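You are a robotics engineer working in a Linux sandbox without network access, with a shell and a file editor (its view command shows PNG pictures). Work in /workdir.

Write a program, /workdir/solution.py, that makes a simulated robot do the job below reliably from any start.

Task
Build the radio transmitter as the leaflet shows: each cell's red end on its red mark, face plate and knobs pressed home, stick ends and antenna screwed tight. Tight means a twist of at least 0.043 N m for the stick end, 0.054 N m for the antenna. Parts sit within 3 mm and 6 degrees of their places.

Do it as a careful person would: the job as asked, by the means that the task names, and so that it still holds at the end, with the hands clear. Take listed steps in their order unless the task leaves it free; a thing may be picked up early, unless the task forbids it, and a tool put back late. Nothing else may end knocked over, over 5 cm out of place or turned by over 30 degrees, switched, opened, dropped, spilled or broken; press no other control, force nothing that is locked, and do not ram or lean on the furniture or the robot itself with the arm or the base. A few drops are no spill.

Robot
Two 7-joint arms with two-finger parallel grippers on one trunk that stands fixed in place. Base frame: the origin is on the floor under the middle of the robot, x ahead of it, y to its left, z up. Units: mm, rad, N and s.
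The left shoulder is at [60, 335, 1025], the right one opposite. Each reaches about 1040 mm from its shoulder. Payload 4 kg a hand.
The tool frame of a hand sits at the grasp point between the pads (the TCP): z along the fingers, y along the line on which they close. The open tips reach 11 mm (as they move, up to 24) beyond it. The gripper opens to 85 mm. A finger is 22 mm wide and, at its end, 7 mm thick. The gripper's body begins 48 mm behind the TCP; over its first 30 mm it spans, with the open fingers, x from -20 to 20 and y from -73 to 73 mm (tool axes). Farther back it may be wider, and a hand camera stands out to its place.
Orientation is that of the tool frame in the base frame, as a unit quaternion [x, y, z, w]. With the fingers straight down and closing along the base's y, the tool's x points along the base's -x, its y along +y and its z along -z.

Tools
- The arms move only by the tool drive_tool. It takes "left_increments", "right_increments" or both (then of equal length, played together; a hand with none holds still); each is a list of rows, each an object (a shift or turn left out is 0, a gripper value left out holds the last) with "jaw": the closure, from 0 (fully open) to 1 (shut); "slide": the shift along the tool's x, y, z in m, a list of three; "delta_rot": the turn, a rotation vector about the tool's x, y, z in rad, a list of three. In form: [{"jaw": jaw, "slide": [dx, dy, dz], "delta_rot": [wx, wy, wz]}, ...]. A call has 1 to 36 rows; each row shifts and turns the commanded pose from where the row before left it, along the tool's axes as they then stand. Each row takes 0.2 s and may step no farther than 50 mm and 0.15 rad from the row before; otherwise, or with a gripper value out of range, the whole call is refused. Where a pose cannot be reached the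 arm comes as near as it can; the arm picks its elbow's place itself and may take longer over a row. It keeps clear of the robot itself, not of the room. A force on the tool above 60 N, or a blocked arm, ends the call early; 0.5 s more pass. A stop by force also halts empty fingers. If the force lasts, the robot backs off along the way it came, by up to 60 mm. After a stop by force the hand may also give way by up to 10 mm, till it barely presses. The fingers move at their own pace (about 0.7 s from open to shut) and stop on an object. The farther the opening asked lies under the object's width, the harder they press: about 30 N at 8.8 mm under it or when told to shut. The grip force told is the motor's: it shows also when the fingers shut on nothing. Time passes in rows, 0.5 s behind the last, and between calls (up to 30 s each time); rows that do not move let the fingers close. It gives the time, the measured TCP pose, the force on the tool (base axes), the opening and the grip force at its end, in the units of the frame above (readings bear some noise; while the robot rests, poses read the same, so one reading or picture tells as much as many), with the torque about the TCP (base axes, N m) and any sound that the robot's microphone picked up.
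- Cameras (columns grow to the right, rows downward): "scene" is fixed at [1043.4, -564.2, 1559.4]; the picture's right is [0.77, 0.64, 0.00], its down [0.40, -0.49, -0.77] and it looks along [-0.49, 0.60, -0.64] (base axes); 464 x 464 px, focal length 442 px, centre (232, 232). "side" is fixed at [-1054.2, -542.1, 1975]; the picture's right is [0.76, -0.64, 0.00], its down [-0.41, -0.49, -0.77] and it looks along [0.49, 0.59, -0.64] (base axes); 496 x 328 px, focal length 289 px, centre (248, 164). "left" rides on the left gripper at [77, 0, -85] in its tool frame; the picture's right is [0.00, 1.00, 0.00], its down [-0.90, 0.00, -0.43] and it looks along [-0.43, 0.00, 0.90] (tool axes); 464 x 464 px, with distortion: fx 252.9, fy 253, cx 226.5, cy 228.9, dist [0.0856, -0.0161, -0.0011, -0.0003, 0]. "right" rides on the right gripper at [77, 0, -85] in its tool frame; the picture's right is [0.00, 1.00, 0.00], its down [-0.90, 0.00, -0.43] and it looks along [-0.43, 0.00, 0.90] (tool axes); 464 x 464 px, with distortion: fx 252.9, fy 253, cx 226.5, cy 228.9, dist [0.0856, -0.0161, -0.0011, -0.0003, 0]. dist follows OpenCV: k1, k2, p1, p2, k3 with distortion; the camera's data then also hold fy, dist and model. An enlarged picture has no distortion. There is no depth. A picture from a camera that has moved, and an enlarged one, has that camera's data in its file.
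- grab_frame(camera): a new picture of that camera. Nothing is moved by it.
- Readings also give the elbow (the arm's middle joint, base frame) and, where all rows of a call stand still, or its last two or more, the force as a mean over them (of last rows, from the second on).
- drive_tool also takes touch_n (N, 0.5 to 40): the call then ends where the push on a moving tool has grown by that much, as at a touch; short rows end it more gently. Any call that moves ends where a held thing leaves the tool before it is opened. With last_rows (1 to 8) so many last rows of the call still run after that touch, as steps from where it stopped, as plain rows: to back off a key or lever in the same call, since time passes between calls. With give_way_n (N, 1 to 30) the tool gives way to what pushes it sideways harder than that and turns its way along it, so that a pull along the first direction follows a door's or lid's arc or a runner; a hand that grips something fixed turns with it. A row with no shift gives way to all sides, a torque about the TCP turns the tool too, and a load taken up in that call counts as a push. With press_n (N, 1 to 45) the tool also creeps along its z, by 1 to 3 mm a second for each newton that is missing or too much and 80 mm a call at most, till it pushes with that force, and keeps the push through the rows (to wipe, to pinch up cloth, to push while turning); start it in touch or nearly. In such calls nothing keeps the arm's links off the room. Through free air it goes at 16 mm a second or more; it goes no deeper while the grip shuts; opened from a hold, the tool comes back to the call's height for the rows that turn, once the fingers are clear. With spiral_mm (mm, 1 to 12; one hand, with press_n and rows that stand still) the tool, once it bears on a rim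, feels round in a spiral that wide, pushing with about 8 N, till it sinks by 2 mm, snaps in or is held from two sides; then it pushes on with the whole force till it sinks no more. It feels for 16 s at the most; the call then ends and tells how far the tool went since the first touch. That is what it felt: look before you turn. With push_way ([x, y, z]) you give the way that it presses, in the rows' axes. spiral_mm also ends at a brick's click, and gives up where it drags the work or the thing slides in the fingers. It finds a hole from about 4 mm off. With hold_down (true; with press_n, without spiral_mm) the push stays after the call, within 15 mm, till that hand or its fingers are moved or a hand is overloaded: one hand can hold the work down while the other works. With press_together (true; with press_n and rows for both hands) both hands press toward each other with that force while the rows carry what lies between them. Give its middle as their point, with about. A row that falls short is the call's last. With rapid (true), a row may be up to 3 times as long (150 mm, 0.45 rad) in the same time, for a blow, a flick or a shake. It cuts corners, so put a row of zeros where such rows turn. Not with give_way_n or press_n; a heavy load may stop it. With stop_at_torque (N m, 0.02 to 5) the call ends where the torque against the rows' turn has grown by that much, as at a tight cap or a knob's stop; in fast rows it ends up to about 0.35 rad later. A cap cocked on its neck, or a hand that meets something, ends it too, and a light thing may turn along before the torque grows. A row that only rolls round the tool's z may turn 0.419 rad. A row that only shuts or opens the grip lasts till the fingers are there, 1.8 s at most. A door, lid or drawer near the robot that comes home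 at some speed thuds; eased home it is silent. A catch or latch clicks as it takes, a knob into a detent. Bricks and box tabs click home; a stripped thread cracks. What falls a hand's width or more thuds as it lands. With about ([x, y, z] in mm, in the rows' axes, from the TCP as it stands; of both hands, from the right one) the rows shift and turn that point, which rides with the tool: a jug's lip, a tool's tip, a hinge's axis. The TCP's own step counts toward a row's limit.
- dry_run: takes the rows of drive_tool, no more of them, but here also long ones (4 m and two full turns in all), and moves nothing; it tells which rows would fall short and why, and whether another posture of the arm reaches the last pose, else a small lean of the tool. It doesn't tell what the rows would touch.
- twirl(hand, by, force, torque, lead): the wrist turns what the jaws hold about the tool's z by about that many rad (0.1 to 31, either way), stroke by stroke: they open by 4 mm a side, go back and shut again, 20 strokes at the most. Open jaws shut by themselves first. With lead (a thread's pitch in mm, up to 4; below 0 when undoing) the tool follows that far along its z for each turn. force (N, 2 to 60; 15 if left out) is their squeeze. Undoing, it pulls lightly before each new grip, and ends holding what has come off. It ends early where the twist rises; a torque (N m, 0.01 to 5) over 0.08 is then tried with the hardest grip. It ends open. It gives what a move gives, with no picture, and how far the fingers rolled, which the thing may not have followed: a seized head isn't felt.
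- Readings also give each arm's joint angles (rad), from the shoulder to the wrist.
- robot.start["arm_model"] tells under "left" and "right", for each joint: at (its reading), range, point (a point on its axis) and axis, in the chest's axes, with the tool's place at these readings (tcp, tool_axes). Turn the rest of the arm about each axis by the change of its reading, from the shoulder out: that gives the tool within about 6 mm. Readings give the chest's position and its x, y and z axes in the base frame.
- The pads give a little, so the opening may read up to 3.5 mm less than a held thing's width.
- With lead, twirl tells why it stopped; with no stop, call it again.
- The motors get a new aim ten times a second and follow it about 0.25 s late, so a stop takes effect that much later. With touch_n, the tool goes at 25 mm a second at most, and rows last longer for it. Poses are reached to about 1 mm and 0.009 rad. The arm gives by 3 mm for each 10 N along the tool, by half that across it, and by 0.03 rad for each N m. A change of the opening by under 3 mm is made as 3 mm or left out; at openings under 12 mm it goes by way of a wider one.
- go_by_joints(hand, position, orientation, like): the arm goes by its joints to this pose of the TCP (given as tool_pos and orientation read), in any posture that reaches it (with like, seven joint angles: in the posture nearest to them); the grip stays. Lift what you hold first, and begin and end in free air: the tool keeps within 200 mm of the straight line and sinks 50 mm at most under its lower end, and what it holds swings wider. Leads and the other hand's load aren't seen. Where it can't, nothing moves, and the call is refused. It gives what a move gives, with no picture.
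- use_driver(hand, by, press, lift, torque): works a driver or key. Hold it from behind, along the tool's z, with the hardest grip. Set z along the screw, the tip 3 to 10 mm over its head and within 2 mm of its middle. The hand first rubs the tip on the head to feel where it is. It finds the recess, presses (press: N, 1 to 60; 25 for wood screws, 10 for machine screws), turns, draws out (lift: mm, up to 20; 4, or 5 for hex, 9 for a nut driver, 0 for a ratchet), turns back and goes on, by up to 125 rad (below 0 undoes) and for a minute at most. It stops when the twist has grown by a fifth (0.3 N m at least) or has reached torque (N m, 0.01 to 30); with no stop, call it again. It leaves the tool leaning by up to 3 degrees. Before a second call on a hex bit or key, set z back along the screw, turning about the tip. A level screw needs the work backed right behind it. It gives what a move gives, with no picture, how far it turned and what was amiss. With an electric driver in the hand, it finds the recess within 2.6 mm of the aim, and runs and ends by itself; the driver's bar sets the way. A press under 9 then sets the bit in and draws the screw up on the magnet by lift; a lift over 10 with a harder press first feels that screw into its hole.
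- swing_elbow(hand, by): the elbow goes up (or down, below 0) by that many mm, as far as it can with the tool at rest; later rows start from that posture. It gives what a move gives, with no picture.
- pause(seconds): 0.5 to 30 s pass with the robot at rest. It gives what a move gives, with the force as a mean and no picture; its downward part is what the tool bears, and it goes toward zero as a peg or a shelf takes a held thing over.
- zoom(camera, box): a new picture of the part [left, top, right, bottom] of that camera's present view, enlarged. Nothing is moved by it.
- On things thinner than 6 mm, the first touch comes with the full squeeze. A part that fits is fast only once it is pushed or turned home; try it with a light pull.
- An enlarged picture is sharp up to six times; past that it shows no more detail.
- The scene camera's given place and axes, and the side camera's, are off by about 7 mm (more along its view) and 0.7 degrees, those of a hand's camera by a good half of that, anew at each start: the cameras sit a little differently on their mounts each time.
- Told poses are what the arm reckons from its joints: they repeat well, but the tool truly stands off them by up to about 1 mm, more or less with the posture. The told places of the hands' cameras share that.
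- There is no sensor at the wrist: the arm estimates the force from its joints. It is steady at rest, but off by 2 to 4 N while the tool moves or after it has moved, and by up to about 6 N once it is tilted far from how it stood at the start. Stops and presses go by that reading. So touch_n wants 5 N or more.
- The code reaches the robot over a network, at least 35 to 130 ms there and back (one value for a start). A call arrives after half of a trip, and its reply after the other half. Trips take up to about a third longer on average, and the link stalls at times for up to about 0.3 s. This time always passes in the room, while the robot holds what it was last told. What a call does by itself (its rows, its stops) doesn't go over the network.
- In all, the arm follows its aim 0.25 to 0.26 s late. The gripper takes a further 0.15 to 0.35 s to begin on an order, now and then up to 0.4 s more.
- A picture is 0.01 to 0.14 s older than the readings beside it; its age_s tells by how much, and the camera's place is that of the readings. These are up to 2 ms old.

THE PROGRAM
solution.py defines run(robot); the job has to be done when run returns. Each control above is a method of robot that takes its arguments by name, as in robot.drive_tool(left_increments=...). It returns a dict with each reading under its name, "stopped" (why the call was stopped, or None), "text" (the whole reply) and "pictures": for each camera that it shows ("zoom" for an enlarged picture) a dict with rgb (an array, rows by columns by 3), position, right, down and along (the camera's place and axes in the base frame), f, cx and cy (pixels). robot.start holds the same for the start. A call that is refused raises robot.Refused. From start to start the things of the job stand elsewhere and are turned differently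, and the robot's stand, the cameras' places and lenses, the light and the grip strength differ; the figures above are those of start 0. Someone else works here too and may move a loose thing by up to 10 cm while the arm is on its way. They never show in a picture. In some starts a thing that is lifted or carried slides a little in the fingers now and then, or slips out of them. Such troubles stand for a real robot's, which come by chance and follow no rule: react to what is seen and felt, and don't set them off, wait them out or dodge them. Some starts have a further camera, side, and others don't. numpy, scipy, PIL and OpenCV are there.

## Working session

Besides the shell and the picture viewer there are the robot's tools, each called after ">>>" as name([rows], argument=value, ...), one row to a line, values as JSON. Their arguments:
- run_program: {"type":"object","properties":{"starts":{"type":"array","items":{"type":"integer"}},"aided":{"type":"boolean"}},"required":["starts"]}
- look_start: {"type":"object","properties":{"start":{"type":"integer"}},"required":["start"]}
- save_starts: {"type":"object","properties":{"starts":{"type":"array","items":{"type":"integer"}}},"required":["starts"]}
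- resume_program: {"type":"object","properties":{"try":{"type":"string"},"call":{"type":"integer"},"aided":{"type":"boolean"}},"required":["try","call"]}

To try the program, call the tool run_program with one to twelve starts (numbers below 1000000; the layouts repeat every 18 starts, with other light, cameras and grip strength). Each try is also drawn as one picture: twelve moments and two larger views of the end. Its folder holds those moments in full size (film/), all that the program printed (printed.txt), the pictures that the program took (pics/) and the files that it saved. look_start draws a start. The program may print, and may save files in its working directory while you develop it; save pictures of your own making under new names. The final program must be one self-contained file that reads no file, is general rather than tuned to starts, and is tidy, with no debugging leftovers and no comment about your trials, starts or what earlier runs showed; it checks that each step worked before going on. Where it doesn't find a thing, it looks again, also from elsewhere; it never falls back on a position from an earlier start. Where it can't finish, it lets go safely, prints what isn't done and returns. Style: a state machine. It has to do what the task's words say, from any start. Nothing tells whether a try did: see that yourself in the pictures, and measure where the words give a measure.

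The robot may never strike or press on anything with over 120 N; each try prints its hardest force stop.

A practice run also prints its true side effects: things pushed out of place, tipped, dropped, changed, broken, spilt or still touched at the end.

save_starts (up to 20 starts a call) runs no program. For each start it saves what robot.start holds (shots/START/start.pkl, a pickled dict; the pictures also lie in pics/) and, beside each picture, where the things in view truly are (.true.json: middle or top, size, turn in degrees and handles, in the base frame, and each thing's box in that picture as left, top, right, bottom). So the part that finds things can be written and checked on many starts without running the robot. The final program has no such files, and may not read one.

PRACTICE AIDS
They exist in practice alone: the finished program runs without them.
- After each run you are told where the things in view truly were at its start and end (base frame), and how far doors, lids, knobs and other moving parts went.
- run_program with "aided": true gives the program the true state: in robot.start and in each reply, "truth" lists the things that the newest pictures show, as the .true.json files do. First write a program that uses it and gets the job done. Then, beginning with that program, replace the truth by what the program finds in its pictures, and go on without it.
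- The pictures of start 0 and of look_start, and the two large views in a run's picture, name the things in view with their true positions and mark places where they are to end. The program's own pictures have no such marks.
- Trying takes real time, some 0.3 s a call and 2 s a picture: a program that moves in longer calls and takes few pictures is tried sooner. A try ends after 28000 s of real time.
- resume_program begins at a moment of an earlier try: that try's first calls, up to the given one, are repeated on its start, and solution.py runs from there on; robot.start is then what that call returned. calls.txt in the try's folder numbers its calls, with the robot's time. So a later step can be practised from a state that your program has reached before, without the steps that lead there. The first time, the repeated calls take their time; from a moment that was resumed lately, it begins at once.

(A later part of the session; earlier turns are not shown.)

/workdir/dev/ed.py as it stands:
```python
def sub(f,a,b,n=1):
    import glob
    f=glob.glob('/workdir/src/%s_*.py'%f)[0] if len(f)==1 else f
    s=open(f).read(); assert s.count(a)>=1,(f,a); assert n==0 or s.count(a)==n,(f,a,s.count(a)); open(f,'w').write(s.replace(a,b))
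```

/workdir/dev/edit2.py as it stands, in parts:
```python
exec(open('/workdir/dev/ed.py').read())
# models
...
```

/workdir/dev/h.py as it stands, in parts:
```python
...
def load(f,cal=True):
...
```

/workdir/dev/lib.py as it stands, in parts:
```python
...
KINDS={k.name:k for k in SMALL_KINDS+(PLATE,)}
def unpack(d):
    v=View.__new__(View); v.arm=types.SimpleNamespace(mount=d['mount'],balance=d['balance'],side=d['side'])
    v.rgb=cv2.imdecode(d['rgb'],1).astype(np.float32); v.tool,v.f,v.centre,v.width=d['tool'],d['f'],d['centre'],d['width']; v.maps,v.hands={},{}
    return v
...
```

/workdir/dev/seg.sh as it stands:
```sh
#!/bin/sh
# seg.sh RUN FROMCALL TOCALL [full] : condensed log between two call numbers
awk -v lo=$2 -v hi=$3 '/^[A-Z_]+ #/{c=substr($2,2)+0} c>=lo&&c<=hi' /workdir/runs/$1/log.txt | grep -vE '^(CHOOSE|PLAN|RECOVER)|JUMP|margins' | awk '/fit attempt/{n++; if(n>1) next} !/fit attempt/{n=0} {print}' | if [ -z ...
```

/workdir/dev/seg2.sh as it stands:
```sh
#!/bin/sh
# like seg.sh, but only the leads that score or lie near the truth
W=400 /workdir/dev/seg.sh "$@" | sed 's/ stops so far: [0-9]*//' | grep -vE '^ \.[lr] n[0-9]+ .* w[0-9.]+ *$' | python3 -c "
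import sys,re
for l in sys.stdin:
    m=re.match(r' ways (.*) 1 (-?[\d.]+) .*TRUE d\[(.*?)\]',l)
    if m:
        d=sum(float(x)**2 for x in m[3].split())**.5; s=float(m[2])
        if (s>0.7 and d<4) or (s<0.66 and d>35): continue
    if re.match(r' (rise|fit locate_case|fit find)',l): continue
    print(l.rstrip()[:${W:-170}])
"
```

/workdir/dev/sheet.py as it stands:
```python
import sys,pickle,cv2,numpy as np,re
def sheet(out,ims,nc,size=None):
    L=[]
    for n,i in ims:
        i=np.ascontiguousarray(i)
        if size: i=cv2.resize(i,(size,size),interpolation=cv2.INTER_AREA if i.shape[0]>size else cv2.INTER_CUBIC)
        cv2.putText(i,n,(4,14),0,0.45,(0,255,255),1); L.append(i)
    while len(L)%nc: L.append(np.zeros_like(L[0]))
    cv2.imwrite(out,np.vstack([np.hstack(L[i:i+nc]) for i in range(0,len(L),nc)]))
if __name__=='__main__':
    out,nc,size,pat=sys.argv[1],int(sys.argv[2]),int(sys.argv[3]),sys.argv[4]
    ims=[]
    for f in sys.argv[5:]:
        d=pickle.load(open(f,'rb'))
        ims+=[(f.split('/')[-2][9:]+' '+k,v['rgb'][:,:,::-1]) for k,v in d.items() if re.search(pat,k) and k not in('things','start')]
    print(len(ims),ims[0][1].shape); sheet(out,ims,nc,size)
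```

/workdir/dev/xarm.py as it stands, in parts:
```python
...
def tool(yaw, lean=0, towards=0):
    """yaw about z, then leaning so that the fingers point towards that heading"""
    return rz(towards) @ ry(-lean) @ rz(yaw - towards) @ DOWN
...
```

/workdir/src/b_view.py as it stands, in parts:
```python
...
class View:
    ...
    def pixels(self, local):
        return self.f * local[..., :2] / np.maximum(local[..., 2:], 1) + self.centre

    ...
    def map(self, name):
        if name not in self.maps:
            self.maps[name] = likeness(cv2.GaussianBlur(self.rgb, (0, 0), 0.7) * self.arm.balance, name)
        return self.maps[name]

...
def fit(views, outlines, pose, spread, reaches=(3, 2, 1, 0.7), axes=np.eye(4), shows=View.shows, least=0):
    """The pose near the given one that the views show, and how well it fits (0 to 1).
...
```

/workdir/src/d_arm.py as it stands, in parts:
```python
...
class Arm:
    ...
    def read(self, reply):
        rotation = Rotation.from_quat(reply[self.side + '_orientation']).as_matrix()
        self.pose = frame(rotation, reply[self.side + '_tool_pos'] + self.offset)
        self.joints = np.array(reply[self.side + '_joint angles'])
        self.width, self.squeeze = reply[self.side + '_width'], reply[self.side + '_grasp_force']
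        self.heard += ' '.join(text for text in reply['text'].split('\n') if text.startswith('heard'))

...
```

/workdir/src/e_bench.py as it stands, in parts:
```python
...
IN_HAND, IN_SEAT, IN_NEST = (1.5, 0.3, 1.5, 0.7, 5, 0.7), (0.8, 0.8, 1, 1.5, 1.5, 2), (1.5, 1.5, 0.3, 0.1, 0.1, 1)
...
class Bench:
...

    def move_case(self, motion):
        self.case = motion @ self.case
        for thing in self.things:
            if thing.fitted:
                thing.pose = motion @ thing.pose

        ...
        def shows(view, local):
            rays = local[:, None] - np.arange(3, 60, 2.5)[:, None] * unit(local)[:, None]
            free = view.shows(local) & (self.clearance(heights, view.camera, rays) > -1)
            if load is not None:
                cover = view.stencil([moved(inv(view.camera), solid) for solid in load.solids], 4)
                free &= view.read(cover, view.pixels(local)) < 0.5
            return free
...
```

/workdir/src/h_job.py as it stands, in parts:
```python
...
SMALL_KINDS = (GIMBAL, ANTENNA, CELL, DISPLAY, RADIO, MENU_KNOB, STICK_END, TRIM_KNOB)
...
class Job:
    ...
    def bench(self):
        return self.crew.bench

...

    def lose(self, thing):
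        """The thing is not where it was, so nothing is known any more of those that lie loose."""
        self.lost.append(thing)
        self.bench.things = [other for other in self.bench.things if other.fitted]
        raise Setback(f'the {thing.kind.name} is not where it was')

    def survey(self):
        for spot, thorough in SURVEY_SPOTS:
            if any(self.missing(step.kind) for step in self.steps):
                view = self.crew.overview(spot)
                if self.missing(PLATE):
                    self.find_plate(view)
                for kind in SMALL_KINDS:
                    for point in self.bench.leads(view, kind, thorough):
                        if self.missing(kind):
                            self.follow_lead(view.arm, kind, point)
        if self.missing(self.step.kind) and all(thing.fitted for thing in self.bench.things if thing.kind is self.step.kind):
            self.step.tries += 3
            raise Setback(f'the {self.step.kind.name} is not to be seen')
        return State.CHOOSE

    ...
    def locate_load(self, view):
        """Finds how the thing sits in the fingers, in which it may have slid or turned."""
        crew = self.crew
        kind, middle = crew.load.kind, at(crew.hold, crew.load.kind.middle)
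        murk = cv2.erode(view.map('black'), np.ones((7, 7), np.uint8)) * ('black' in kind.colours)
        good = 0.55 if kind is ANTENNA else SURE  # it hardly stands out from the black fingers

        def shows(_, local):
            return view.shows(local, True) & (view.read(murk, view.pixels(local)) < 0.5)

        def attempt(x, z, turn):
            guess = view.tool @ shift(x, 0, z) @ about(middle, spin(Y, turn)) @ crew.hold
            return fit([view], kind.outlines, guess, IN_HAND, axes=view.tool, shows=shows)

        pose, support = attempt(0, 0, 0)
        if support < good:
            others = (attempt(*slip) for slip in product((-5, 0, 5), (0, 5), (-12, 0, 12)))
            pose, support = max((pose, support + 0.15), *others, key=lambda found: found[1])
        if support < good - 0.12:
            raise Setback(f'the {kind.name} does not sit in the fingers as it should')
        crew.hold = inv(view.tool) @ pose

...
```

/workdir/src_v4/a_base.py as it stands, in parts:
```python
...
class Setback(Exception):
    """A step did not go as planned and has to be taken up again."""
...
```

```bash
cd /workdir; dev/seg2.sh 028_start105 0 9999 | grep -n "SETBACK\|DROP" | head -12;  dev/seg2.sh 028_start105 190 400 | cut -c1-150 | head -70
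```

```text
15: DEV DROP at row 15 of 16
16: SETBACK the right arm dev drop
17: SETBACK the radio module is not where it was
42: SETBACK the stick gimbal is not where it was
68: SETBACK the right arm STOP5 the held thing left th
69: SETBACK the stick gimbal is not where it was
78: DEV DROP at row 30 of 36
79: SETBACK the right arm dev drop
80: SETBACK the stick gimbal is not where it was
86: SETBACK the stick gimbal is not where it was
141: DEV DROP at row 4 of 14
142: SETBACK the right arm dev drop
 move stick gimbal left w42 gap5.0 c6.7 seat=True lean 39>39 take[833.9 -4. 776.3] put[714.1 105.9 792.4]
PICK #193 t421 stick gimbal
 fit pick stick gimbal sup 0.95 d[-0.6 0. -0.4] r[-0. -0.1 0. ] TRUE d[-1.5 0.9 -0.7] y-91 t0
 .l n14 [833.7 -3.4 776.8] e[0.5 0.6 0.9] a0.2 F[0.8 0. 0.1] w51.9 touch=7
CARRY #199 t434 stick gimbal
 .l n1 [714.3 105.4 845.5] e[0.2 -0.2 -1. ] a0.0 F[-0.9 -3.4 -0.6] w42.0 touch=12
 fit attempt stick gimbal sup 0.46 d[0.1 -1.2 -7.2] r[-0.5 0.1 0.1] TRUE d[1.1 4.3 1.3] y-180 t11
 fit attempt stick gimbal sup 0.91 d[0. -0.1 -0.4] r[0. 0.1 -0. ] TRUE d[0.4 2.5 -1.4] y-180 t0
INSERT #205 t442 stick gimbal
 .l n3 [715.6 113.4 812.1] e[-0.1 0.3 -0.6] a0.2 F[-1.2 -2.8 -1.1] w42.0 touch=12
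 .l n10 [716.2 113.8 810.3] e[0.5 0.7 12.1] a0.2 F[-1.4 -3. -2.8] w42.0 touch=6 STOP6 the force on the tool
 .l n5 [716.5 113. 799.7] e[0.3 -0.8 -10.6] a0.2 F[-3.5 -2.6 7.5] w42.0 press=8
CHECK #211 t451 stick gimbal
 fit seated stick gimbal sup 0.97 d[-0.3 0.3 0.8] r[0.7 -0.2 0.1] TRUE d[-0.3 0.5 -0.2] y-180 t0
INSPECT #215 t458 stick gimbal
 move stick gimbal right w42 gap5.0 c3.4 seat=True lean 26>26 take[757. -168.2 788.6] put[716.3 -9. 791.9]
PICK #217 t461 stick gimbal
 fit pick stick gimbal sup 1.00 d[-0.3 -0.8 -0.2] r[0.1 -0.1 -0. ] TRUE d[-0.1 0.4 -0.5] y-94 t0
 .r n14 [757.2 -169.2 788.4] e[0.4 -0.2 0. ] a0.3 F[-0.7 0.1 2.1] w51.9 touch=7
 .r n5 [757. -169.6 835.1] e[0.2 -0.6 -7.6] a0.4 F[0. 0.9 1.4] w5.7 STOP5 the held thing left th
 SETBACK the right arm STOP5 the held thing left th
 SETBACK the stick gimbal is not where it was
SURVEY #227 t482 stick gimbal
 ways antenna 1 0.66 [711.8 163.3 758.7] y-93.4 t90.0 ; 0.63 [709.9 162.2 758.7] y92.9 t90.0 TRUE d[-68.2 390.3 -37.3] y-90 t0
INSPECT #249 t502 stick gimbal
 move stick gimbal right w42 gap5.0 c3.8 seat=True lean 13>13 take[749.3 -169.7 790. ] put[716.3 -5.1 793.3]
PICK #251 t507 stick gimbal
 fit pick stick gimbal sup 0.93 d[0.2 -0.3 -0.2] r[-0. -0.2 -0.3] TRUE d[-0.6 0.6 -0.4] y-110 t0
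 .r n14 [750.2 -170.7 790.8] e[0.7 -0.8 1. ] a0.1 F[-1.6 2.1 2.7] w52.5 touch=7
CARRY #259 t525 stick gimbal
 DEV DROP at row 30 of 36
 SETBACK the right arm dev drop
 SETBACK the stick gimbal is not where it was
SURVEY #261 t534 stick gimbal
 ways stick gimbal 1 0.80 [634.4 264.3 790.9] y45.7 t90.1 TRUE d[-81.6 171.3 8.9] y-180 t0
INSPECT #297 t579 stick gimbal
 ways stick gimbal 2 0.56 [633.1 263.3 790.9] y9.5 t90.0 TRUE d[-82.9 170.3 8.9] y-180 t0
 ways stick gimbal 2 0.65 [626.1 263.3 790.9] y-2.7 t90.1 TRUE d[-89.9 170.3 8.9] y-180 t0
 SETBACK the stick gimbal is not where it was
SURVEY #301 t597 stick gimbal
 ways stick gimbal 1 0.75 [802.8 -238.3 772.6] y-128.9 t90.0 TRUE d[89.8 -256.3 -10.4] y11 t89
 ways stick gimbal 1 0.80 [630.2 263.4 790.5] y179.8 t90.0 TRUE d[-85.8 170.4 8.5] y-180 t0
 ways stick gimbal 1 0.73 [635.7 261. 790.5] y97.3 t90.0 TRUE d[-80.3 168. 8.5] y-180 t0
 ways stick gimbal 1 0.71 [712.9 40.7 797. ] y28.5 t90.0 TRUE d[-0.1 22.7 14. ] y11 t89
INSPECT #350 t710 stick gimbal
 ways stick gimbal 2 0.50 [712.6 39.5 797. ] y-169.8 t90.0 TRUE d[-0.4 21.5 14. ] y11 t89
 ways stick gimbal 2 0.89 [712.9 18. 781.9] y-168.5 t90.1 TRUE d[-0.1 -0. -1.1] y11 t89
 move stick gimbal left w42 gap2.5 c8.5 seat=False lean 42>39 take[721.4 28.6 814.3] put[585.7 269.8 806.6]
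PICK #354 t779 stick gimbal
 fit pick stick gimbal sup 0.84 d[-0.2 1.3 -0.2] r[-0.2 -0. 0.1] TRUE d[-0.3 1.3 -1.3] y11 t89
 .l n10 [721.1 29.1 813.9] e[-0. -0.9 -0.2] a0.3 F[-0.9 -2.4 -1. ] w46.8 touch=7
CARRY #361 t803 stick gimbal
 .l n3 [585.1 268.7 834.3] e[-0.2 -0.5 -0.3] a0.1 F[-1.5 -3.3 0. ] w42.0 touch=12
 fit attempt stick gimbal sup 0.98 d[-0.9 -1.5 0.6] r[0.5 -0.3 0.3] TRUE d[0.5 0.5 -1.3] y-30 t88
SET_DOWN #365 t810 stick gimbal
 .l n5 [586.2 270.9 816.4] e[-0.2 -0.1 0.4] a0.2 F[-2.1 -1.4 -0.2] w42.0 touch=7
 .l n8 [586.5 271.2 806.2] e[0.1 0.2 1.2] a0.1 F[-2.4 -1.7 4. ] w42.0 touch=5
INSPECT #369 t816 stick gimbal
 ways stick gimbal 2 1.05 [581.1 263.1 772.6] y-98.6 t90.1 TRUE d[0.1 0.1 -0.4] y-30 t90
 ways stick gimbal 2 1.05 [581.1 263.1 772.6] y-98.6 t90.1 TRUE d[0.1 0.1 -0.4] y-30 t90
 move stick gimbal left w42 gap5.0 c7.4 seat=True lean 52>39 take[584.2 268.6 782.4] put[716.2 8.9 787.3]
PICK #373 t821 stick gimbal
 fit pick stick gimbal sup 0.90 d[0.1 0.7 -0.8] r[-0.2 0.3 -0.3] TRUE d[0.2 0.9 -1.2] y-30 t90
 .l n13 [583.6 269.1 781.2] e[-0.7 -0.3 -0.4] a0.4 F[-2.2 -2.1 -1.7] w51.9 touch=7
CARRY #379 t839 stick gimbal
 fit attempt stick gimbal sup 0.89 d[0. 0.9 -1.4] r[2.7 -0.1 -0. ] TRUE d[0.4 -0.1 -0.8] y-180 t1
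INSERT #382 t847 stick gimbal
 .l n3 [715.6 8.4 801.4] e[-0. 0.5 -1. ] a0.2 F[-2.2 -2.7 -1.3] w42.0 touch=12
 .l n7 [715.5 7.7 791.7] e[-0.1 -0.2 -0.5] a0.1 F[-2.3 -1.7 -1.3] w42.0 touch=6
CHECK #386 t854 stick gimbal
```

```bash
cd /workdir; cp -r src src_v5; python - <<'E'
exec(open('/workdir/dev/ed.py').read())
sub('h','''    def lose(self, thing):
        """The thing is not where it was, so nothing is known any more of those that lie loose."""
        self.lost.append(thing)
        self.bench.things = [other for other in self.bench.things if other.fitted]
        raise Setback(f'the {thing.kind.name} is not where it was')
''','''    def lose(self, thing):
        """The thing is not where it was, so nothing is known any more of those that lie loose."""
        self.lost.append(thing)
        self.bench.forget_loose()
        raise Setback(f'the {thing.kind.name} is not where it was')
''')
sub('h','''                for kind in SMALL_KINDS:
                    for point in''','''                for kind in sorted(SMALL_KINDS, key=lambda kind: kind is not self.step.kind):
                    for point in''')
sub('h','''            self.step.tries += 3
''','''            self.step.tries += 2
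            self.bench.forget_loose()
''')
sub('e','''    def move_case(self, motion):''','''    def forget_loose(self):
        self.things = [thing for thing in self.things if thing.fitted]

    def move_case(self, motion):''')
sub('h',"IN_HAND, axes=view.tool, shows=shows)","IN_HAND, axes=view.tool, shows=shows, least=0.4)")
E
cat > dev/t60.py <<'E'
exec(open('/workdir/dev/lib.py').read())
E=pickle.load(open('/workdir/bench/load.pkl','rb'))
for e in E:
    v=unpack(e['view']); k=KINDS[e['kind']]; pose=v.tool@e['hold']
    murk = cv2.erode(v.map('black'), np.ones((7, 7), np.uint8))*('black' in k.colours)
    sh=lambda _,local: v.shows(local, True) & (v.read(murk, v.pixels(local)) < 0.5)
    a,b=(fit([v],k.outlines,pose,IN_HAND,axes=v.tool,shows=sh,least=l)[1] for l in (0,0.4))
    if a-b>0.04: print(e['run'],e['call'],k.name,'%.2f %.2f'%(a,b))
E
python dev/t60.py
```

```text
023_start43 594 antenna 0.79 0.72
023_start48 274 stick end 0.95 0.66
023_start48 291 stick end 0.73 0.52
024_start54 544 antenna 0.62 0.53
024_start58 225 stick end 0.96 0.77
024_start61 583 antenna 0.69 0.62
024_start66 238 stick end 0.87 0.64
024_start68 537 antenna 0.63 0.58
025_start76 540 antenna 0.62 0.56
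025_start85 239 stick end 0.81 0.75
025_start85 616 antenna 0.65 0.57
026_start91 521 stick end 0.93 0.87
026_start93 394 stick end 0.94 0.88
027_start97 684 stick end 0.94 0.90
028_start101 527 stick end 0.58 0.44
028_start101 861 antenna 0.58 0.52
028_start102 310 stick end 1.00 0.83
028_start102 330 stick end 0.96 0.77
028_start103 165 stick gimbal 0.89 0.47
028_start103 460 stick end 0.93 0.86
028_start103 802 antenna 0.79 0.66
```

```bash
cd /workdir; python - <<'E'
exec(open('/workdir/dev/ed.py').read())
sub('h',"def attempt(x, z, turn):","def attempt(x, z, turn, least):")
sub('h',"shows=shows, least=0.4)","shows=shows, least=least)")
sub('h',"attempt(0, 0, 0)","attempt(0, 0, 0, 0)")
sub('h',"(attempt(*slip) for slip","(attempt(*slip, 0.4) for slip")
E
cat dev/build.sh dev/dropper.py; grep -n "attempt" src/h_job.py
```

```text
#!/bin/sh
cd /workdir; if [ "$1" = final ]; then cat src/*.py > solution.py; else cat src/*.py dev/wrap.py $1 > solution.py; fi; python -m py_compile solution.py && wc -l solution.py

# ---- dev only: lets parts fall on their way, to practise recovery
_rng=np.random.default_rng(int(time.time()*1000)%2**31); _seen=set(); DROP_P=0.6
_carry=Job.carry
def _dropping(s):
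    if id(s.step) not in _seen and s.move.to_seat:
        _seen.add(id(s.step))
        if _rng.random()<(0.3 if s.step.kind is PLATE else DROP_P): Dev.drop=s.move.width
    try: return _carry(s)
    finally: Dev.drop=None
Job.carry=_dropping
_getattr=Recorder.__getattr__
def _ga(s,name):
    call=_getattr(s,name)
    def g(**kw):
        if name=='drive_tool' and getattr(Dev,'drop',None):
            key=[k for k in kw if k.endswith('increments')][0]; rows=kw[key]
            if len(rows)>2:
                i=int(_rng.integers(len(rows)//4,len(rows))); rows=[dict(r) for r in rows[:i+3]]
                rows[i]['jaw']=float(max(1-(Dev.drop+14)/85,0)); Dev.drop=None
                L('   DEV DROP at row',i,'of',len(kw[key]))
                r=dict(call(**{key:rows[:33]+[{'slide':[0,0,0]}]*3})); r['stopped']='dev drop'; return r
        return call(**kw)
    return g
Recorder.__getattr__=_ga
224:        def attempt(x, z, turn, least):
228:        pose, support = attempt(0, 0, 0, 0)
230:            others = (attempt(*slip, 0.4) for slip in product((-5, 0, 5), (0, 5), (-12, 0, 12)))
```

```bash
cd /workdir; dev/build.sh
```

```text
2089 solution.py
```

>>> run_program(starts=[106,107,108,109,110,111,112,113,114,115], aided=false)

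```text
start 106: the program ran to its end; ended at 1356 s after 590 calls; force stops 0; side effects: none; picture: runs/029_start106/film.png
truly, at the start (base frame, mm): stick gimbal middle [830.0, 88.0, 774.0], turned 27.0 degrees; stick gimbal middle [802.0, -169.0, 778.0], turned 155.0 degrees; radio module middle [638.0, -139.0, 762.0], turned -115.0 degrees; display module middle [700.0, -115.0, 765.0], turned -93.0 degrees; round cell middle [570.0, -154.0, 761.0], turned 0.0 degrees; round cell middle [570.0, -216.0, 761.0], turned -180.0 degrees; stick end middle [593.0, 184.0, 759.0], turned -50.0 degrees; stick end middle [694.0, -174.0, 759.0], turned -10.0 degrees; trim knob middle [560.0, 327.0, 760.0], turned 124.0 degrees; trim knob middle [543.0, 227.0, 760.0], turned -104.0 degrees; face plate middle [710.0, 250.0, 774.0], turned -90.0 degrees; menu knob middle [526.0, 53.0, 760.0], turned 85.0 degrees; antenna middle [780.0, -227.0, 796.0], turned -90.0 degrees; folded teal t-shirt middle [638.0, -385.0, 771.0], turned -89.0 degrees; gear grease jar middle [590.0, 420.0, 769.0], turned -90.0 degrees; folded teal t-shirt middle [647.0, -392.0, 750.0], turned -91.0 degrees
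truly, at the end (base frame, mm): stick gimbal middle [715.0, 91.0, 782.0], turned -1.0 degrees; stick gimbal middle [714.0, -2.0, 782.0], turned 88.0 degrees; radio module middle [715.0, 44.0, 766.0], turned 89.0 degrees; display module middle [620.0, 51.0, 769.0], turned -91.0 degrees; round cell middle [665.0, 85.0, 771.0], turned -91.0 degrees; round cell middle [664.0, 6.0, 771.0], turned -91.0 degrees; stick end middle [715.0, 91.0, 811.0], turned 63.0 degrees; stick end middle [714.0, -2.0, 811.0], turned -144.0 degrees; trim knob middle [757.0, -18.0, 797.0], turned 51.0 degrees; trim knob middle [759.0, 106.0, 797.0], turned -156.0 degrees; face plate middle [685.0, 45.0, 795.0], turned -91.0 degrees; menu knob middle [620.0, -16.0, 797.0], turned 34.0 degrees; antenna middle [759.0, 44.0, 832.0], turned -21.0 degrees; gear grease jar middle [590.0, 420.0, 769.0], turned -90.0 degrees; folded teal t-shirt middle [638.0, -385.0, 771.0], turned -89.0 degrees; canopy polish bottle middle [665.0, 420.0, 789.0], turned -90.0 degrees
The transmitter is built.

start 107: the program ran to its end; ended at 1328 s after 586 calls; force stops 0; side effects: none; picture: runs/029_start107/film.png
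truly, at the start (base frame, mm): stick gimbal middle [503.0, 42.0, 774.0], turned -23.0 degrees; stick gimbal middle [794.0, -75.0, 778.0], turned -168.0 degrees; radio module middle [705.0, -170.0, 762.0], turned -6.0 degrees; display module middle [700.0, -65.0, 765.0], turned -93.0 degrees; round cell middle [570.0, -104.0, 761.0], turned 0.0 degrees; round cell middle [570.0, -166.0, 761.0], turned -180.0 degrees; stick end middle [589.0, -37.0, 759.0], turned 83.0 degrees; stick end middle [657.0, -158.0, 759.0], turned -100.0 degrees; trim knob middle [589.0, 383.0, 760.0], turned 97.0 degrees; trim knob middle [548.0, 205.0, 760.0], turned -107.0 degrees; face plate middle [710.0, 300.0, 774.0], turned -90.0 degrees; menu knob middle [526.0, 100.0, 760.0], turned 79.0 degrees; antenna middle [780.0, -177.0, 796.0], turned -90.0 degrees; transmitter case middle [685.0, 95.0, 775.0], turned -90.0 degrees; transmitter building board middle [665.0, 95.0, 752.0], turned -90.0 degrees; folded teal t-shirt middle [638.0, -335.0, 771.0], turned -89.0 degrees
truly, at the end (base frame, mm): stick gimbal middle [715.0, 47.0, 782.0], turned 90.0 degrees; stick gimbal middle [716.0, 141.0, 782.0], turned 180.0 degrees; radio module middle [716.0, 94.0, 766.0], turned -90.0 degrees; display module middle [620.0, 99.0, 769.0], turned -90.0 degrees; round cell middle [665.0, 133.0, 771.0], turned -90.0 degrees; round cell middle [665.0, 55.0, 771.0], turned -90.0 degrees; stick end middle [716.0, 141.0, 811.0], turned 78.0 degrees; stick end middle [715.0, 47.0, 811.0], turned -118.0 degrees; trim knob middle [759.0, 32.0, 797.0], turned 1.0 degrees; trim knob middle [759.0, 156.0, 797.0], turned 26.0 degrees; face plate middle [686.0, 94.0, 795.0], turned -90.0 degrees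; menu knob middle [622.0, 32.0, 797.0], turned 118.0 degrees; antenna middle [760.0, 94.0, 832.0], turned -43.0 degrees; gear grease jar middle [590.0, 470.0, 769.0], turned -90.0 degrees; folded teal t-shirt middle [638.0, -335.0, 771.0], turned -89.0 degrees; canopy polish bottle middle [665.0, 470.0, 789.0], turned -90.0 degrees
The transmitter is built.

start 108: the program ran to its end; ended at 1414 s after 631 calls; force stops 0; side effects: none; picture: runs/029_start108/film.png
truly, at the start (base frame, mm): stick gimbal middle [528.0, -151.0, 778.0], turned 56.0 degrees; stick gimbal middle [765.0, -220.0, 778.0], turned -94.0 degrees; radio module middle [705.0, -270.0, 762.0], turned -6.0 degrees; display module middle [689.0, -192.0, 765.0], turned -43.0 degrees; round cell middle [570.0, -204.0, 761.0], turned 0.0 degrees; round cell middle [570.0, -266.0, 761.0], turned -180.0 degrees; stick end middle [609.0, -127.0, 759.0], turned 28.0 degrees; stick end middle [660.0, -277.0, 759.0], turned 163.0 degrees; trim knob middle [534.0, 237.0, 760.0], turned 114.0 degrees; trim knob middle [597.0, 191.0, 760.0], turned 18.0 degrees; face plate middle [710.0, 200.0, 774.0], turned -90.0 degrees; menu knob middle [565.0, 22.0, 760.0], turned 162.0 degrees; antenna middle [780.0, -277.0, 796.0], turned -90.0 degrees; folded teal t-shirt middle [638.0, -435.0, 771.0], turned -89.0 degrees; folded teal t-shirt middle [647.0, -442.0, 750.0], turned -91.0 degrees; transmitter building board middle [665.0, -5.0, 752.0], turned -90.0 degrees
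truly, at the end (base frame, mm): stick gimbal middle [715.0, -52.0, 782.0], turned 179.0 degrees; stick gimbal middle [715.0, 42.0, 782.0], turned -1.0 degrees; radio module middle [715.0, -5.0, 766.0], turned 89.0 degrees; display module middle [620.0, 0.0, 769.0], turned -91.0 degrees; round cell middle [664.0, 35.0, 771.0], turned -91.0 degrees; round cell middle [664.0, -45.0, 771.0], turned -91.0 degrees; stick end middle [715.0, 42.0, 811.0], turned 143.0 degrees; stick end middle [715.0, -52.0, 811.0], turned -122.0 degrees; trim knob middle [757.0, -68.0, 797.0], turned -131.0 degrees; trim knob middle [759.0, 56.0, 797.0], turned -57.0 degrees; face plate middle [685.0, -5.0, 795.0], turned -91.0 degrees; menu knob middle [620.0, -66.0, 797.0], turned 119.0 degrees; antenna middle [759.0, -6.0, 832.0], turned -37.0 degrees; gear grease jar middle [590.0, 370.0, 769.0], turned -90.0 degrees; folded teal t-shirt middle [638.0, -435.0, 771.0], turned -89.0 degrees; canopy polish bottle middle [665.0, 370.0, 789.0], turned -90.0 degrees
carry: the right arm stopped in row 4 (right hand): the held thing left the tool; the commanded pose is now the measured one
recover: the stick end is not where it was
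insert: the antenna does not go in
The transmitter is built.

start 109: the program ran to its end; ended at 1318 s after 571 calls; force stops 0; side effects: none; picture: runs/029_start109/film.png
truly, at the start (base frame, mm): stick gimbal middle [736.0, -82.0, 778.0], turned 32.0 degrees; stick gimbal middle [806.0, -167.0, 778.0], turned -31.0 degrees; radio module middle [726.0, -208.0, 762.0], turned -30.0 degrees; display module middle [699.0, -144.0, 765.0], turned -8.0 degrees; round cell middle [570.0, -154.0, 761.0], turned 0.0 degrees; round cell middle [570.0, -216.0, 761.0], turned -180.0 degrees; stick end middle [565.0, 0.0, 759.0], turned 52.0 degrees; stick end middle [533.0, -118.0, 759.0], turned 107.0 degrees; trim knob middle [529.0, 323.0, 760.0], turned -123.0 degrees; trim knob middle [592.0, 187.0, 760.0], turned -162.0 degrees; face plate middle [710.0, 250.0, 774.0], turned -90.0 degrees; menu knob middle [533.0, 108.0, 760.0], turned -136.0 degrees; antenna middle [780.0, -227.0, 796.0], turned -90.0 degrees; folded teal t-shirt middle [638.0, -385.0, 771.0], turned -89.0 degrees; folded teal t-shirt middle [647.0, -392.0, 750.0], turned -91.0 degrees; transmitter building board middle [665.0, 45.0, 752.0], turned -90.0 degrees
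truly, at the end (base frame, mm): stick gimbal middle [716.0, 91.0, 782.0], turned 89.0 degrees; stick gimbal middle [714.0, -2.0, 782.0], turned -1.0 degrees; radio module middle [715.0, 44.0, 766.0], turned -91.0 degrees; display module middle [620.0, 50.0, 769.0], turned -91.0 degrees; round cell middle [665.0, 86.0, 771.0], turned -91.0 degrees; round cell middle [664.0, 6.0, 771.0], turned -91.0 degrees; stick end middle [716.0, 91.0, 811.0], turned -163.0 degrees; stick end middle [714.0, -2.0, 811.0], turned -140.0 degrees; trim knob middle [757.0, -18.0, 797.0], turned 164.0 degrees; trim knob middle [759.0, 106.0, 797.0], turned -30.0 degrees; face plate middle [685.0, 45.0, 795.0], turned -91.0 degrees; menu knob middle [620.0, -16.0, 797.0], turned 13.0 degrees; antenna middle [759.0, 44.0, 832.0], turned -13.0 degrees; gear grease jar middle [590.0, 420.0, 769.0], turned -90.0 degrees; folded teal t-shirt middle [638.0, -385.0, 771.0], turned -89.0 degrees; canopy polish bottle middle [665.0, 420.0, 789.0], turned -90.0 degrees
pick: the menu knob is not where it was
The transmitter is built.

start 110: the program ran to its end; ended at 1465 s after 665 calls; force stops 0; side effects: none; picture: runs/029_start110/film.png
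truly, at the start (base frame, mm): stick gimbal middle [830.0, -77.0, 774.0], turned 131.0 degrees; stick gimbal middle [708.0, -202.0, 778.0], turned 155.0 degrees; radio module middle [632.0, -189.0, 762.0], turned 174.0 degrees; display module middle [700.0, -115.0, 765.0], turned -93.0 degrees; round cell middle [570.0, -154.0, 761.0], turned 0.0 degrees; round cell middle [570.0, -216.0, 761.0], turned -180.0 degrees; stick end middle [564.0, -64.0, 759.0], turned 66.0 degrees; stick end middle [801.0, -140.0, 759.0], turned 26.0 degrees; trim knob middle [537.0, 368.0, 748.0], turned 0.0 degrees; trim knob middle [528.0, 197.0, 760.0], turned 60.0 degrees; face plate middle [710.0, 250.0, 774.0], turned -90.0 degrees; menu knob middle [521.0, -2.0, 760.0], turned 96.0 degrees; antenna middle [780.0, -227.0, 796.0], turned -90.0 degrees; folded teal t-shirt middle [638.0, -385.0, 771.0], turned -89.0 degrees; folded teal t-shirt middle [647.0, -392.0, 750.0], turned -91.0 degrees; transmitter building board middle [665.0, 45.0, 752.0], turned -90.0 degrees
truly, at the end (base frame, mm): stick gimbal middle [716.0, 91.0, 782.0], turned 179.0 degrees; stick gimbal middle [716.0, -3.0, 782.0], turned 89.0 degrees; radio module middle [716.0, 44.0, 766.0], turned 90.0 degrees; display module middle [621.0, 49.0, 769.0], turned -90.0 degrees; round cell middle [665.0, 85.0, 771.0], turned -90.0 degrees; round cell middle [665.0, 4.0, 771.0], turned -91.0 degrees; stick end middle [716.0, 91.0, 811.0], turned -174.0 degrees; stick end middle [716.0, -3.0, 811.0], turned 165.0 degrees; trim knob middle [759.0, -18.0, 797.0], turned -162.0 degrees; trim knob middle [759.0, 106.0, 797.0], turned 8.0 degrees; face plate middle [686.0, 44.0, 795.0], turned -90.0 degrees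; menu knob middle [622.0, -18.0, 797.0], turned -81.0 degrees; antenna middle [760.0, 44.0, 832.0], turned -56.0 degrees; gear grease jar middle [590.0, 420.0, 769.0], turned -90.0 degrees; folded teal t-shirt middle [638.0, -385.0, 771.0], turned -89.0 degrees; canopy polish bottle middle [665.0, 420.0, 789.0], turned -90.0 degrees
pick: the stick gimbal is not where it was
pick: the right arm stopped in row 3 (right hand): the held thing left the tool; the commanded pose is now the measured one
recover: the stick end is not where it was
The transmitter is built.

start 111: the program ran to its end; ended at 1523 s after 685 calls; force stops 0; side effects: none; picture: runs/029_start111/film.png
truly, at the start (base frame, mm): stick gimbal middle [835.0, 2.0, 773.0], turned 49.0 degrees; stick gimbal middle [792.0, -119.0, 778.0], turned 35.0 degrees; radio module middle [688.0, -192.0, 762.0], turned 41.0 degrees; display module middle [700.0, -115.0, 765.0], turned -93.0 degrees; round cell middle [570.0, -154.0, 761.0], turned 0.0 degrees; round cell middle [570.0, -216.0, 761.0], turned -180.0 degrees; stick end middle [582.0, -85.0, 759.0], turned -114.0 degrees; stick end middle [634.0, -241.0, 759.0], turned -17.0 degrees; trim knob middle [575.0, 340.0, 760.0], turned -30.0 degrees; trim knob middle [565.0, 252.0, 760.0], turned -90.0 degrees; face plate middle [710.0, 250.0, 774.0], turned -90.0 degrees; menu knob middle [556.0, 32.0, 760.0], turned 169.0 degrees; antenna middle [780.0, -227.0, 796.0], turned -90.0 degrees; gear grease jar middle [590.0, 420.0, 769.0], turned -90.0 degrees; canopy polish bottle middle [665.0, 420.0, 789.0], turned -90.0 degrees; transmitter case middle [685.0, 45.0, 775.0], turned -90.0 degrees
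truly, at the end (base frame, mm): stick gimbal middle [715.0, 92.0, 782.0], turned -1.0 degrees; stick gimbal middle [714.0, -2.0, 782.0], turned 89.0 degrees; radio module middle [715.0, 45.0, 766.0], turned 89.0 degrees; display module middle [620.0, 50.0, 769.0], turned -91.0 degrees; round cell middle [664.0, 85.0, 771.0], turned -91.0 degrees; round cell middle [663.0, 6.0, 771.0], turned -91.0 degrees; stick end middle [715.0, 92.0, 811.0], turned 75.0 degrees; stick end middle [714.0, -2.0, 811.0], turned -142.0 degrees; trim knob middle [757.0, -18.0, 797.0], turned -125.0 degrees; trim knob middle [759.0, 106.0, 797.0], turned -158.0 degrees; face plate middle [685.0, 45.0, 795.0], turned -91.0 degrees; menu knob middle [620.0, -16.0, 797.0], turned -20.0 degrees; antenna middle [759.0, 44.0, 832.0], turned -16.0 degrees; gear grease jar middle [590.0, 420.0, 769.0], turned -90.0 degrees; folded teal t-shirt middle [638.0, -385.0, 771.0], turned -89.0 degrees; canopy polish bottle middle [665.0, 420.0, 789.0], turned -90.0 degrees
pick: the stick gimbal is not where it was
carry: the right arm stopped in row 5 (right hand): the held thing left the tool; the commanded pose is now the measured one
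recover: the cell is not where it was
carry: the right arm stopped in row 1 (right hand): the held thing left the tool; the commanded pose is now the measured one
recover: the cell is not where it was
The transmitter is built.

start 112: the program ran to its end; ended at 1333 s after 595 calls; force stops 0; side effects: none; picture: runs/029_start112/film.png
truly, at the start (base frame, mm): stick gimbal middle [574.0, -102.0, 778.0], turned -99.0 degrees; stick gimbal middle [765.0, -170.0, 778.0], turned -94.0 degrees; radio module middle [652.0, -187.0, 762.0], turned -106.0 degrees; display module middle [658.0, -117.0, 765.0], turned 79.0 degrees; round cell middle [570.0, -154.0, 761.0], turned 0.0 degrees; round cell middle [570.0, -216.0, 761.0], turned -180.0 degrees; stick end middle [588.0, 204.0, 759.0], turned 175.0 degrees; stick end middle [833.0, -159.0, 747.0], turned -26.0 degrees; trim knob middle [522.0, 332.0, 760.0], turned 176.0 degrees; trim knob middle [523.0, 278.0, 760.0], turned -127.0 degrees; face plate middle [710.0, 250.0, 774.0], turned -90.0 degrees; menu knob middle [545.0, 186.0, 760.0], turned -54.0 degrees; antenna middle [780.0, -227.0, 796.0], turned -90.0 degrees; transmitter building board middle [665.0, 45.0, 752.0], turned -90.0 degrees; transmitter case middle [685.0, 45.0, 775.0], turned -90.0 degrees; folded teal t-shirt middle [638.0, -385.0, 771.0], turned -89.0 degrees
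truly, at the end (base frame, mm): stick gimbal middle [715.0, 92.0, 782.0], turned -91.0 degrees; stick gimbal middle [715.0, -1.0, 782.0], turned -1.0 degrees; radio module middle [715.0, 45.0, 766.0], turned -90.0 degrees; display module middle [620.0, 51.0, 769.0], turned 90.0 degrees; round cell middle [665.0, 86.0, 771.0], turned -90.0 degrees; round cell middle [664.0, 6.0, 771.0], turned -91.0 degrees; stick end middle [715.0, 92.0, 811.0], turned 63.0 degrees; stick end middle [715.0, -1.0, 811.0], turned 117.0 degrees; trim knob middle [758.0, -17.0, 797.0], turned 83.0 degrees; trim knob middle [759.0, 107.0, 797.0], turned -131.0 degrees; face plate middle [685.0, 45.0, 795.0], turned -90.0 degrees; menu knob middle [621.0, -16.0, 797.0], turned 128.0 degrees; antenna middle [759.0, 45.0, 832.0], turned -37.0 degrees; gear grease jar middle [590.0, 420.0, 769.0], turned -90.0 degrees; folded teal t-shirt middle [638.0, -385.0, 771.0], turned -89.0 degrees; canopy polish bottle middle [665.0, 420.0, 789.0], turned -90.0 degrees
pick: the fingers did not close on the stick end
The transmitter is built.

start 113: the program ran to its end; ended at 1372 s after 618 calls; force stops 0; side effects: none; picture: runs/029_start113/film.png
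truly, at the start (base frame, mm): stick gimbal middle [497.0, 48.0, 772.0], turned 95.0 degrees; stick gimbal middle [806.0, -178.0, 778.0], turned 4.0 degrees; radio module middle [638.0, -140.0, 762.0], turned -16.0 degrees; display module middle [699.0, -149.0, 765.0], turned -99.0 degrees; round cell middle [570.0, -154.0, 761.0], turned 0.0 degrees; round cell middle [570.0, -216.0, 761.0], turned -180.0 degrees; stick end middle [558.0, 4.0, 759.0], turned 164.0 degrees; stick end middle [632.0, -211.0, 759.0], turned -173.0 degrees; trim knob middle [570.0, 355.0, 748.0], turned -159.0 degrees; trim knob middle [541.0, 270.0, 760.0], turned 139.0 degrees; face plate middle [710.0, 250.0, 774.0], turned -90.0 degrees; menu knob middle [543.0, 161.0, 760.0], turned 158.0 degrees; antenna middle [780.0, -227.0, 796.0], turned -90.0 degrees; folded teal t-shirt middle [638.0, -385.0, 771.0], turned -89.0 degrees; folded teal t-shirt middle [647.0, -392.0, 750.0], turned -91.0 degrees; transmitter building board middle [665.0, 45.0, 752.0], turned -90.0 degrees
truly, at the end (base frame, mm): stick gimbal middle [716.0, 91.0, 782.0], turned 179.0 degrees; stick gimbal middle [716.0, -4.0, 782.0], turned 90.0 degrees; radio module middle [716.0, 44.0, 766.0], turned -90.0 degrees; display module middle [621.0, 49.0, 769.0], turned -90.0 degrees; round cell middle [665.0, 83.0, 771.0], turned -90.0 degrees; round cell middle [665.0, 5.0, 771.0], turned -90.0 degrees; stick end middle [716.0, 91.0, 811.0], turned 67.0 degrees; stick end middle [716.0, -4.0, 811.0], turned -138.0 degrees; trim knob middle [759.0, -18.0, 797.0], turned -88.0 degrees; trim knob middle [759.0, 106.0, 797.0], turned 61.0 degrees; face plate middle [686.0, 44.0, 795.0], turned -90.0 degrees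; menu knob middle [622.0, -18.0, 797.0], turned -134.0 degrees; antenna middle [760.0, 44.0, 832.0], turned 121.0 degrees; gear grease jar middle [590.0, 420.0, 769.0], turned -90.0 degrees; folded teal t-shirt middle [638.0, -385.0, 771.0], turned -89.0 degrees; canopy polish bottle middle [665.0, 420.0, 789.0], turned -90.0 degrees
The transmitter is built.

start 114: the program ran to its end; ended at 1578 s after 707 calls; force stops 0; side effects: none; picture: runs/029_start114/film.png
truly, at the start (base frame, mm): stick gimbal middle [580.0, -105.0, 778.0], turned 80.0 degrees; stick gimbal middle [835.0, -152.0, 772.0], turned 2.0 degrees; radio module middle [737.0, -213.0, 762.0], turned 101.0 degrees; display module middle [637.0, -163.0, 765.0], turned -102.0 degrees; round cell middle [570.0, -154.0, 761.0], turned 0.0 degrees; round cell middle [570.0, -216.0, 761.0], turned -180.0 degrees; stick end middle [747.0, -115.0, 759.0], turned -13.0 degrees; stick end middle [701.0, -170.0, 759.0], turned 168.0 degrees; trim knob middle [532.0, 342.0, 760.0], turned -135.0 degrees; trim knob middle [549.0, 193.0, 760.0], turned -35.0 degrees; face plate middle [710.0, 250.0, 774.0], turned -90.0 degrees; menu knob middle [554.0, 101.0, 760.0], turned -177.0 degrees; antenna middle [780.0, -227.0, 796.0], turned -90.0 degrees; folded teal t-shirt middle [638.0, -385.0, 771.0], turned -89.0 degrees; transmitter case middle [685.0, 45.0, 775.0], turned -90.0 degrees; transmitter building board middle [665.0, 45.0, 752.0], turned -90.0 degrees
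truly, at the end (base frame, mm): stick gimbal middle [715.0, 91.0, 782.0], turned 89.0 degrees; stick gimbal middle [715.0, -2.0, 782.0], turned -2.0 degrees; radio module middle [715.0, 45.0, 766.0], turned 89.0 degrees; display module middle [621.0, 51.0, 769.0], turned -91.0 degrees; round cell middle [665.0, 86.0, 771.0], turned -91.0 degrees; round cell middle [664.0, 6.0, 771.0], turned -91.0 degrees; stick end middle [715.0, 91.0, 811.0], turned -142.0 degrees; stick end middle [715.0, -2.0, 811.0], turned -108.0 degrees; trim knob middle [757.0, -18.0, 797.0], turned 128.0 degrees; trim knob middle [759.0, 106.0, 797.0], turned 65.0 degrees; face plate middle [685.0, 45.0, 795.0], turned -91.0 degrees; menu knob middle [621.0, -17.0, 797.0], turned 15.0 degrees; antenna middle [759.0, 44.0, 832.0], turned 52.0 degrees; gear grease jar middle [590.0, 420.0, 769.0], turned -90.0 degrees; folded teal t-shirt middle [638.0, -385.0, 771.0], turned -89.0 degrees; canopy polish bottle middle [665.0, 420.0, 789.0], turned -90.0 degrees
pick: the right arm stopped in row 7 (right hand): the held thing left the tool; the commanded pose is now the measured one
recover: the antenna is not where it was
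pick: the stick gimbal is not where it was
The transmitter is built.

start 115: the program ran to its end; ended at 1569 s after 699 calls; force stops 0; side effects: none; picture: runs/029_start115/film.png
truly, at the start (base frame, mm): stick gimbal middle [530.0, 90.0, 778.0], turned 95.0 degrees; stick gimbal middle [765.0, -170.0, 778.0], turned -94.0 degrees; radio module middle [839.0, -155.0, 751.0], turned 15.0 degrees; display module middle [719.0, -225.0, 765.0], turned -12.0 degrees; round cell middle [570.0, -154.0, 761.0], turned 0.0 degrees; round cell middle [570.0, -216.0, 761.0], turned -180.0 degrees; stick end middle [507.0, 170.0, 747.0], turned -175.0 degrees; stick end middle [660.0, -184.0, 759.0], turned -138.0 degrees; trim knob middle [497.0, 309.0, 748.0], turned 90.0 degrees; trim knob middle [530.0, 269.0, 760.0], turned -173.0 degrees; face plate middle [710.0, 250.0, 774.0], turned -90.0 degrees; menu knob middle [842.0, 70.0, 748.0], turned 31.0 degrees; antenna middle [780.0, -227.0, 796.0], turned -90.0 degrees; folded teal t-shirt middle [638.0, -385.0, 771.0], turned -89.0 degrees; folded teal t-shirt middle [647.0, -392.0, 750.0], turned -91.0 degrees; gear grease jar middle [590.0, 420.0, 769.0], turned -90.0 degrees
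truly, at the end (base frame, mm): stick gimbal middle [716.0, 93.0, 782.0], turned -1.0 degrees; stick gimbal middle [716.0, -1.0, 782.0], turned -91.0 degrees; radio module middle [716.0, 45.0, 766.0], turned -90.0 degrees; display module middle [621.0, 51.0, 769.0], turned 90.0 degrees; stick end middle [716.0, 93.0, 811.0], turned -31.0 degrees; stick end middle [716.0, -1.0, 811.0], turned -148.0 degrees; trim knob middle [759.0, -16.0, 797.0], turned -49.0 degrees; trim knob middle [759.0, 108.0, 797.0], turned 155.0 degrees; face plate middle [686.0, 46.0, 795.0], turned -90.0 degrees; menu knob middle [622.0, -16.0, 797.0], turned -25.0 degrees; antenna middle [760.0, 46.0, 832.0], turned -48.0 degrees; gear grease jar middle [590.0, 420.0, 769.0], turned -90.0 degrees; folded teal t-shirt middle [638.0, -385.0, 771.0], turned -89.0 degrees; canopy polish bottle middle [665.0, 420.0, 789.0], turned -90.0 degrees; folded teal t-shirt middle [647.0, -392.0, 750.0], turned -91.0 degrees; bearing oil bottle middle [740.0, 420.0, 780.0], turned -90.0 degrees
inspect: the radio module is not where it was
inspect: the radio module is not where it was
The transmitter is built.
```

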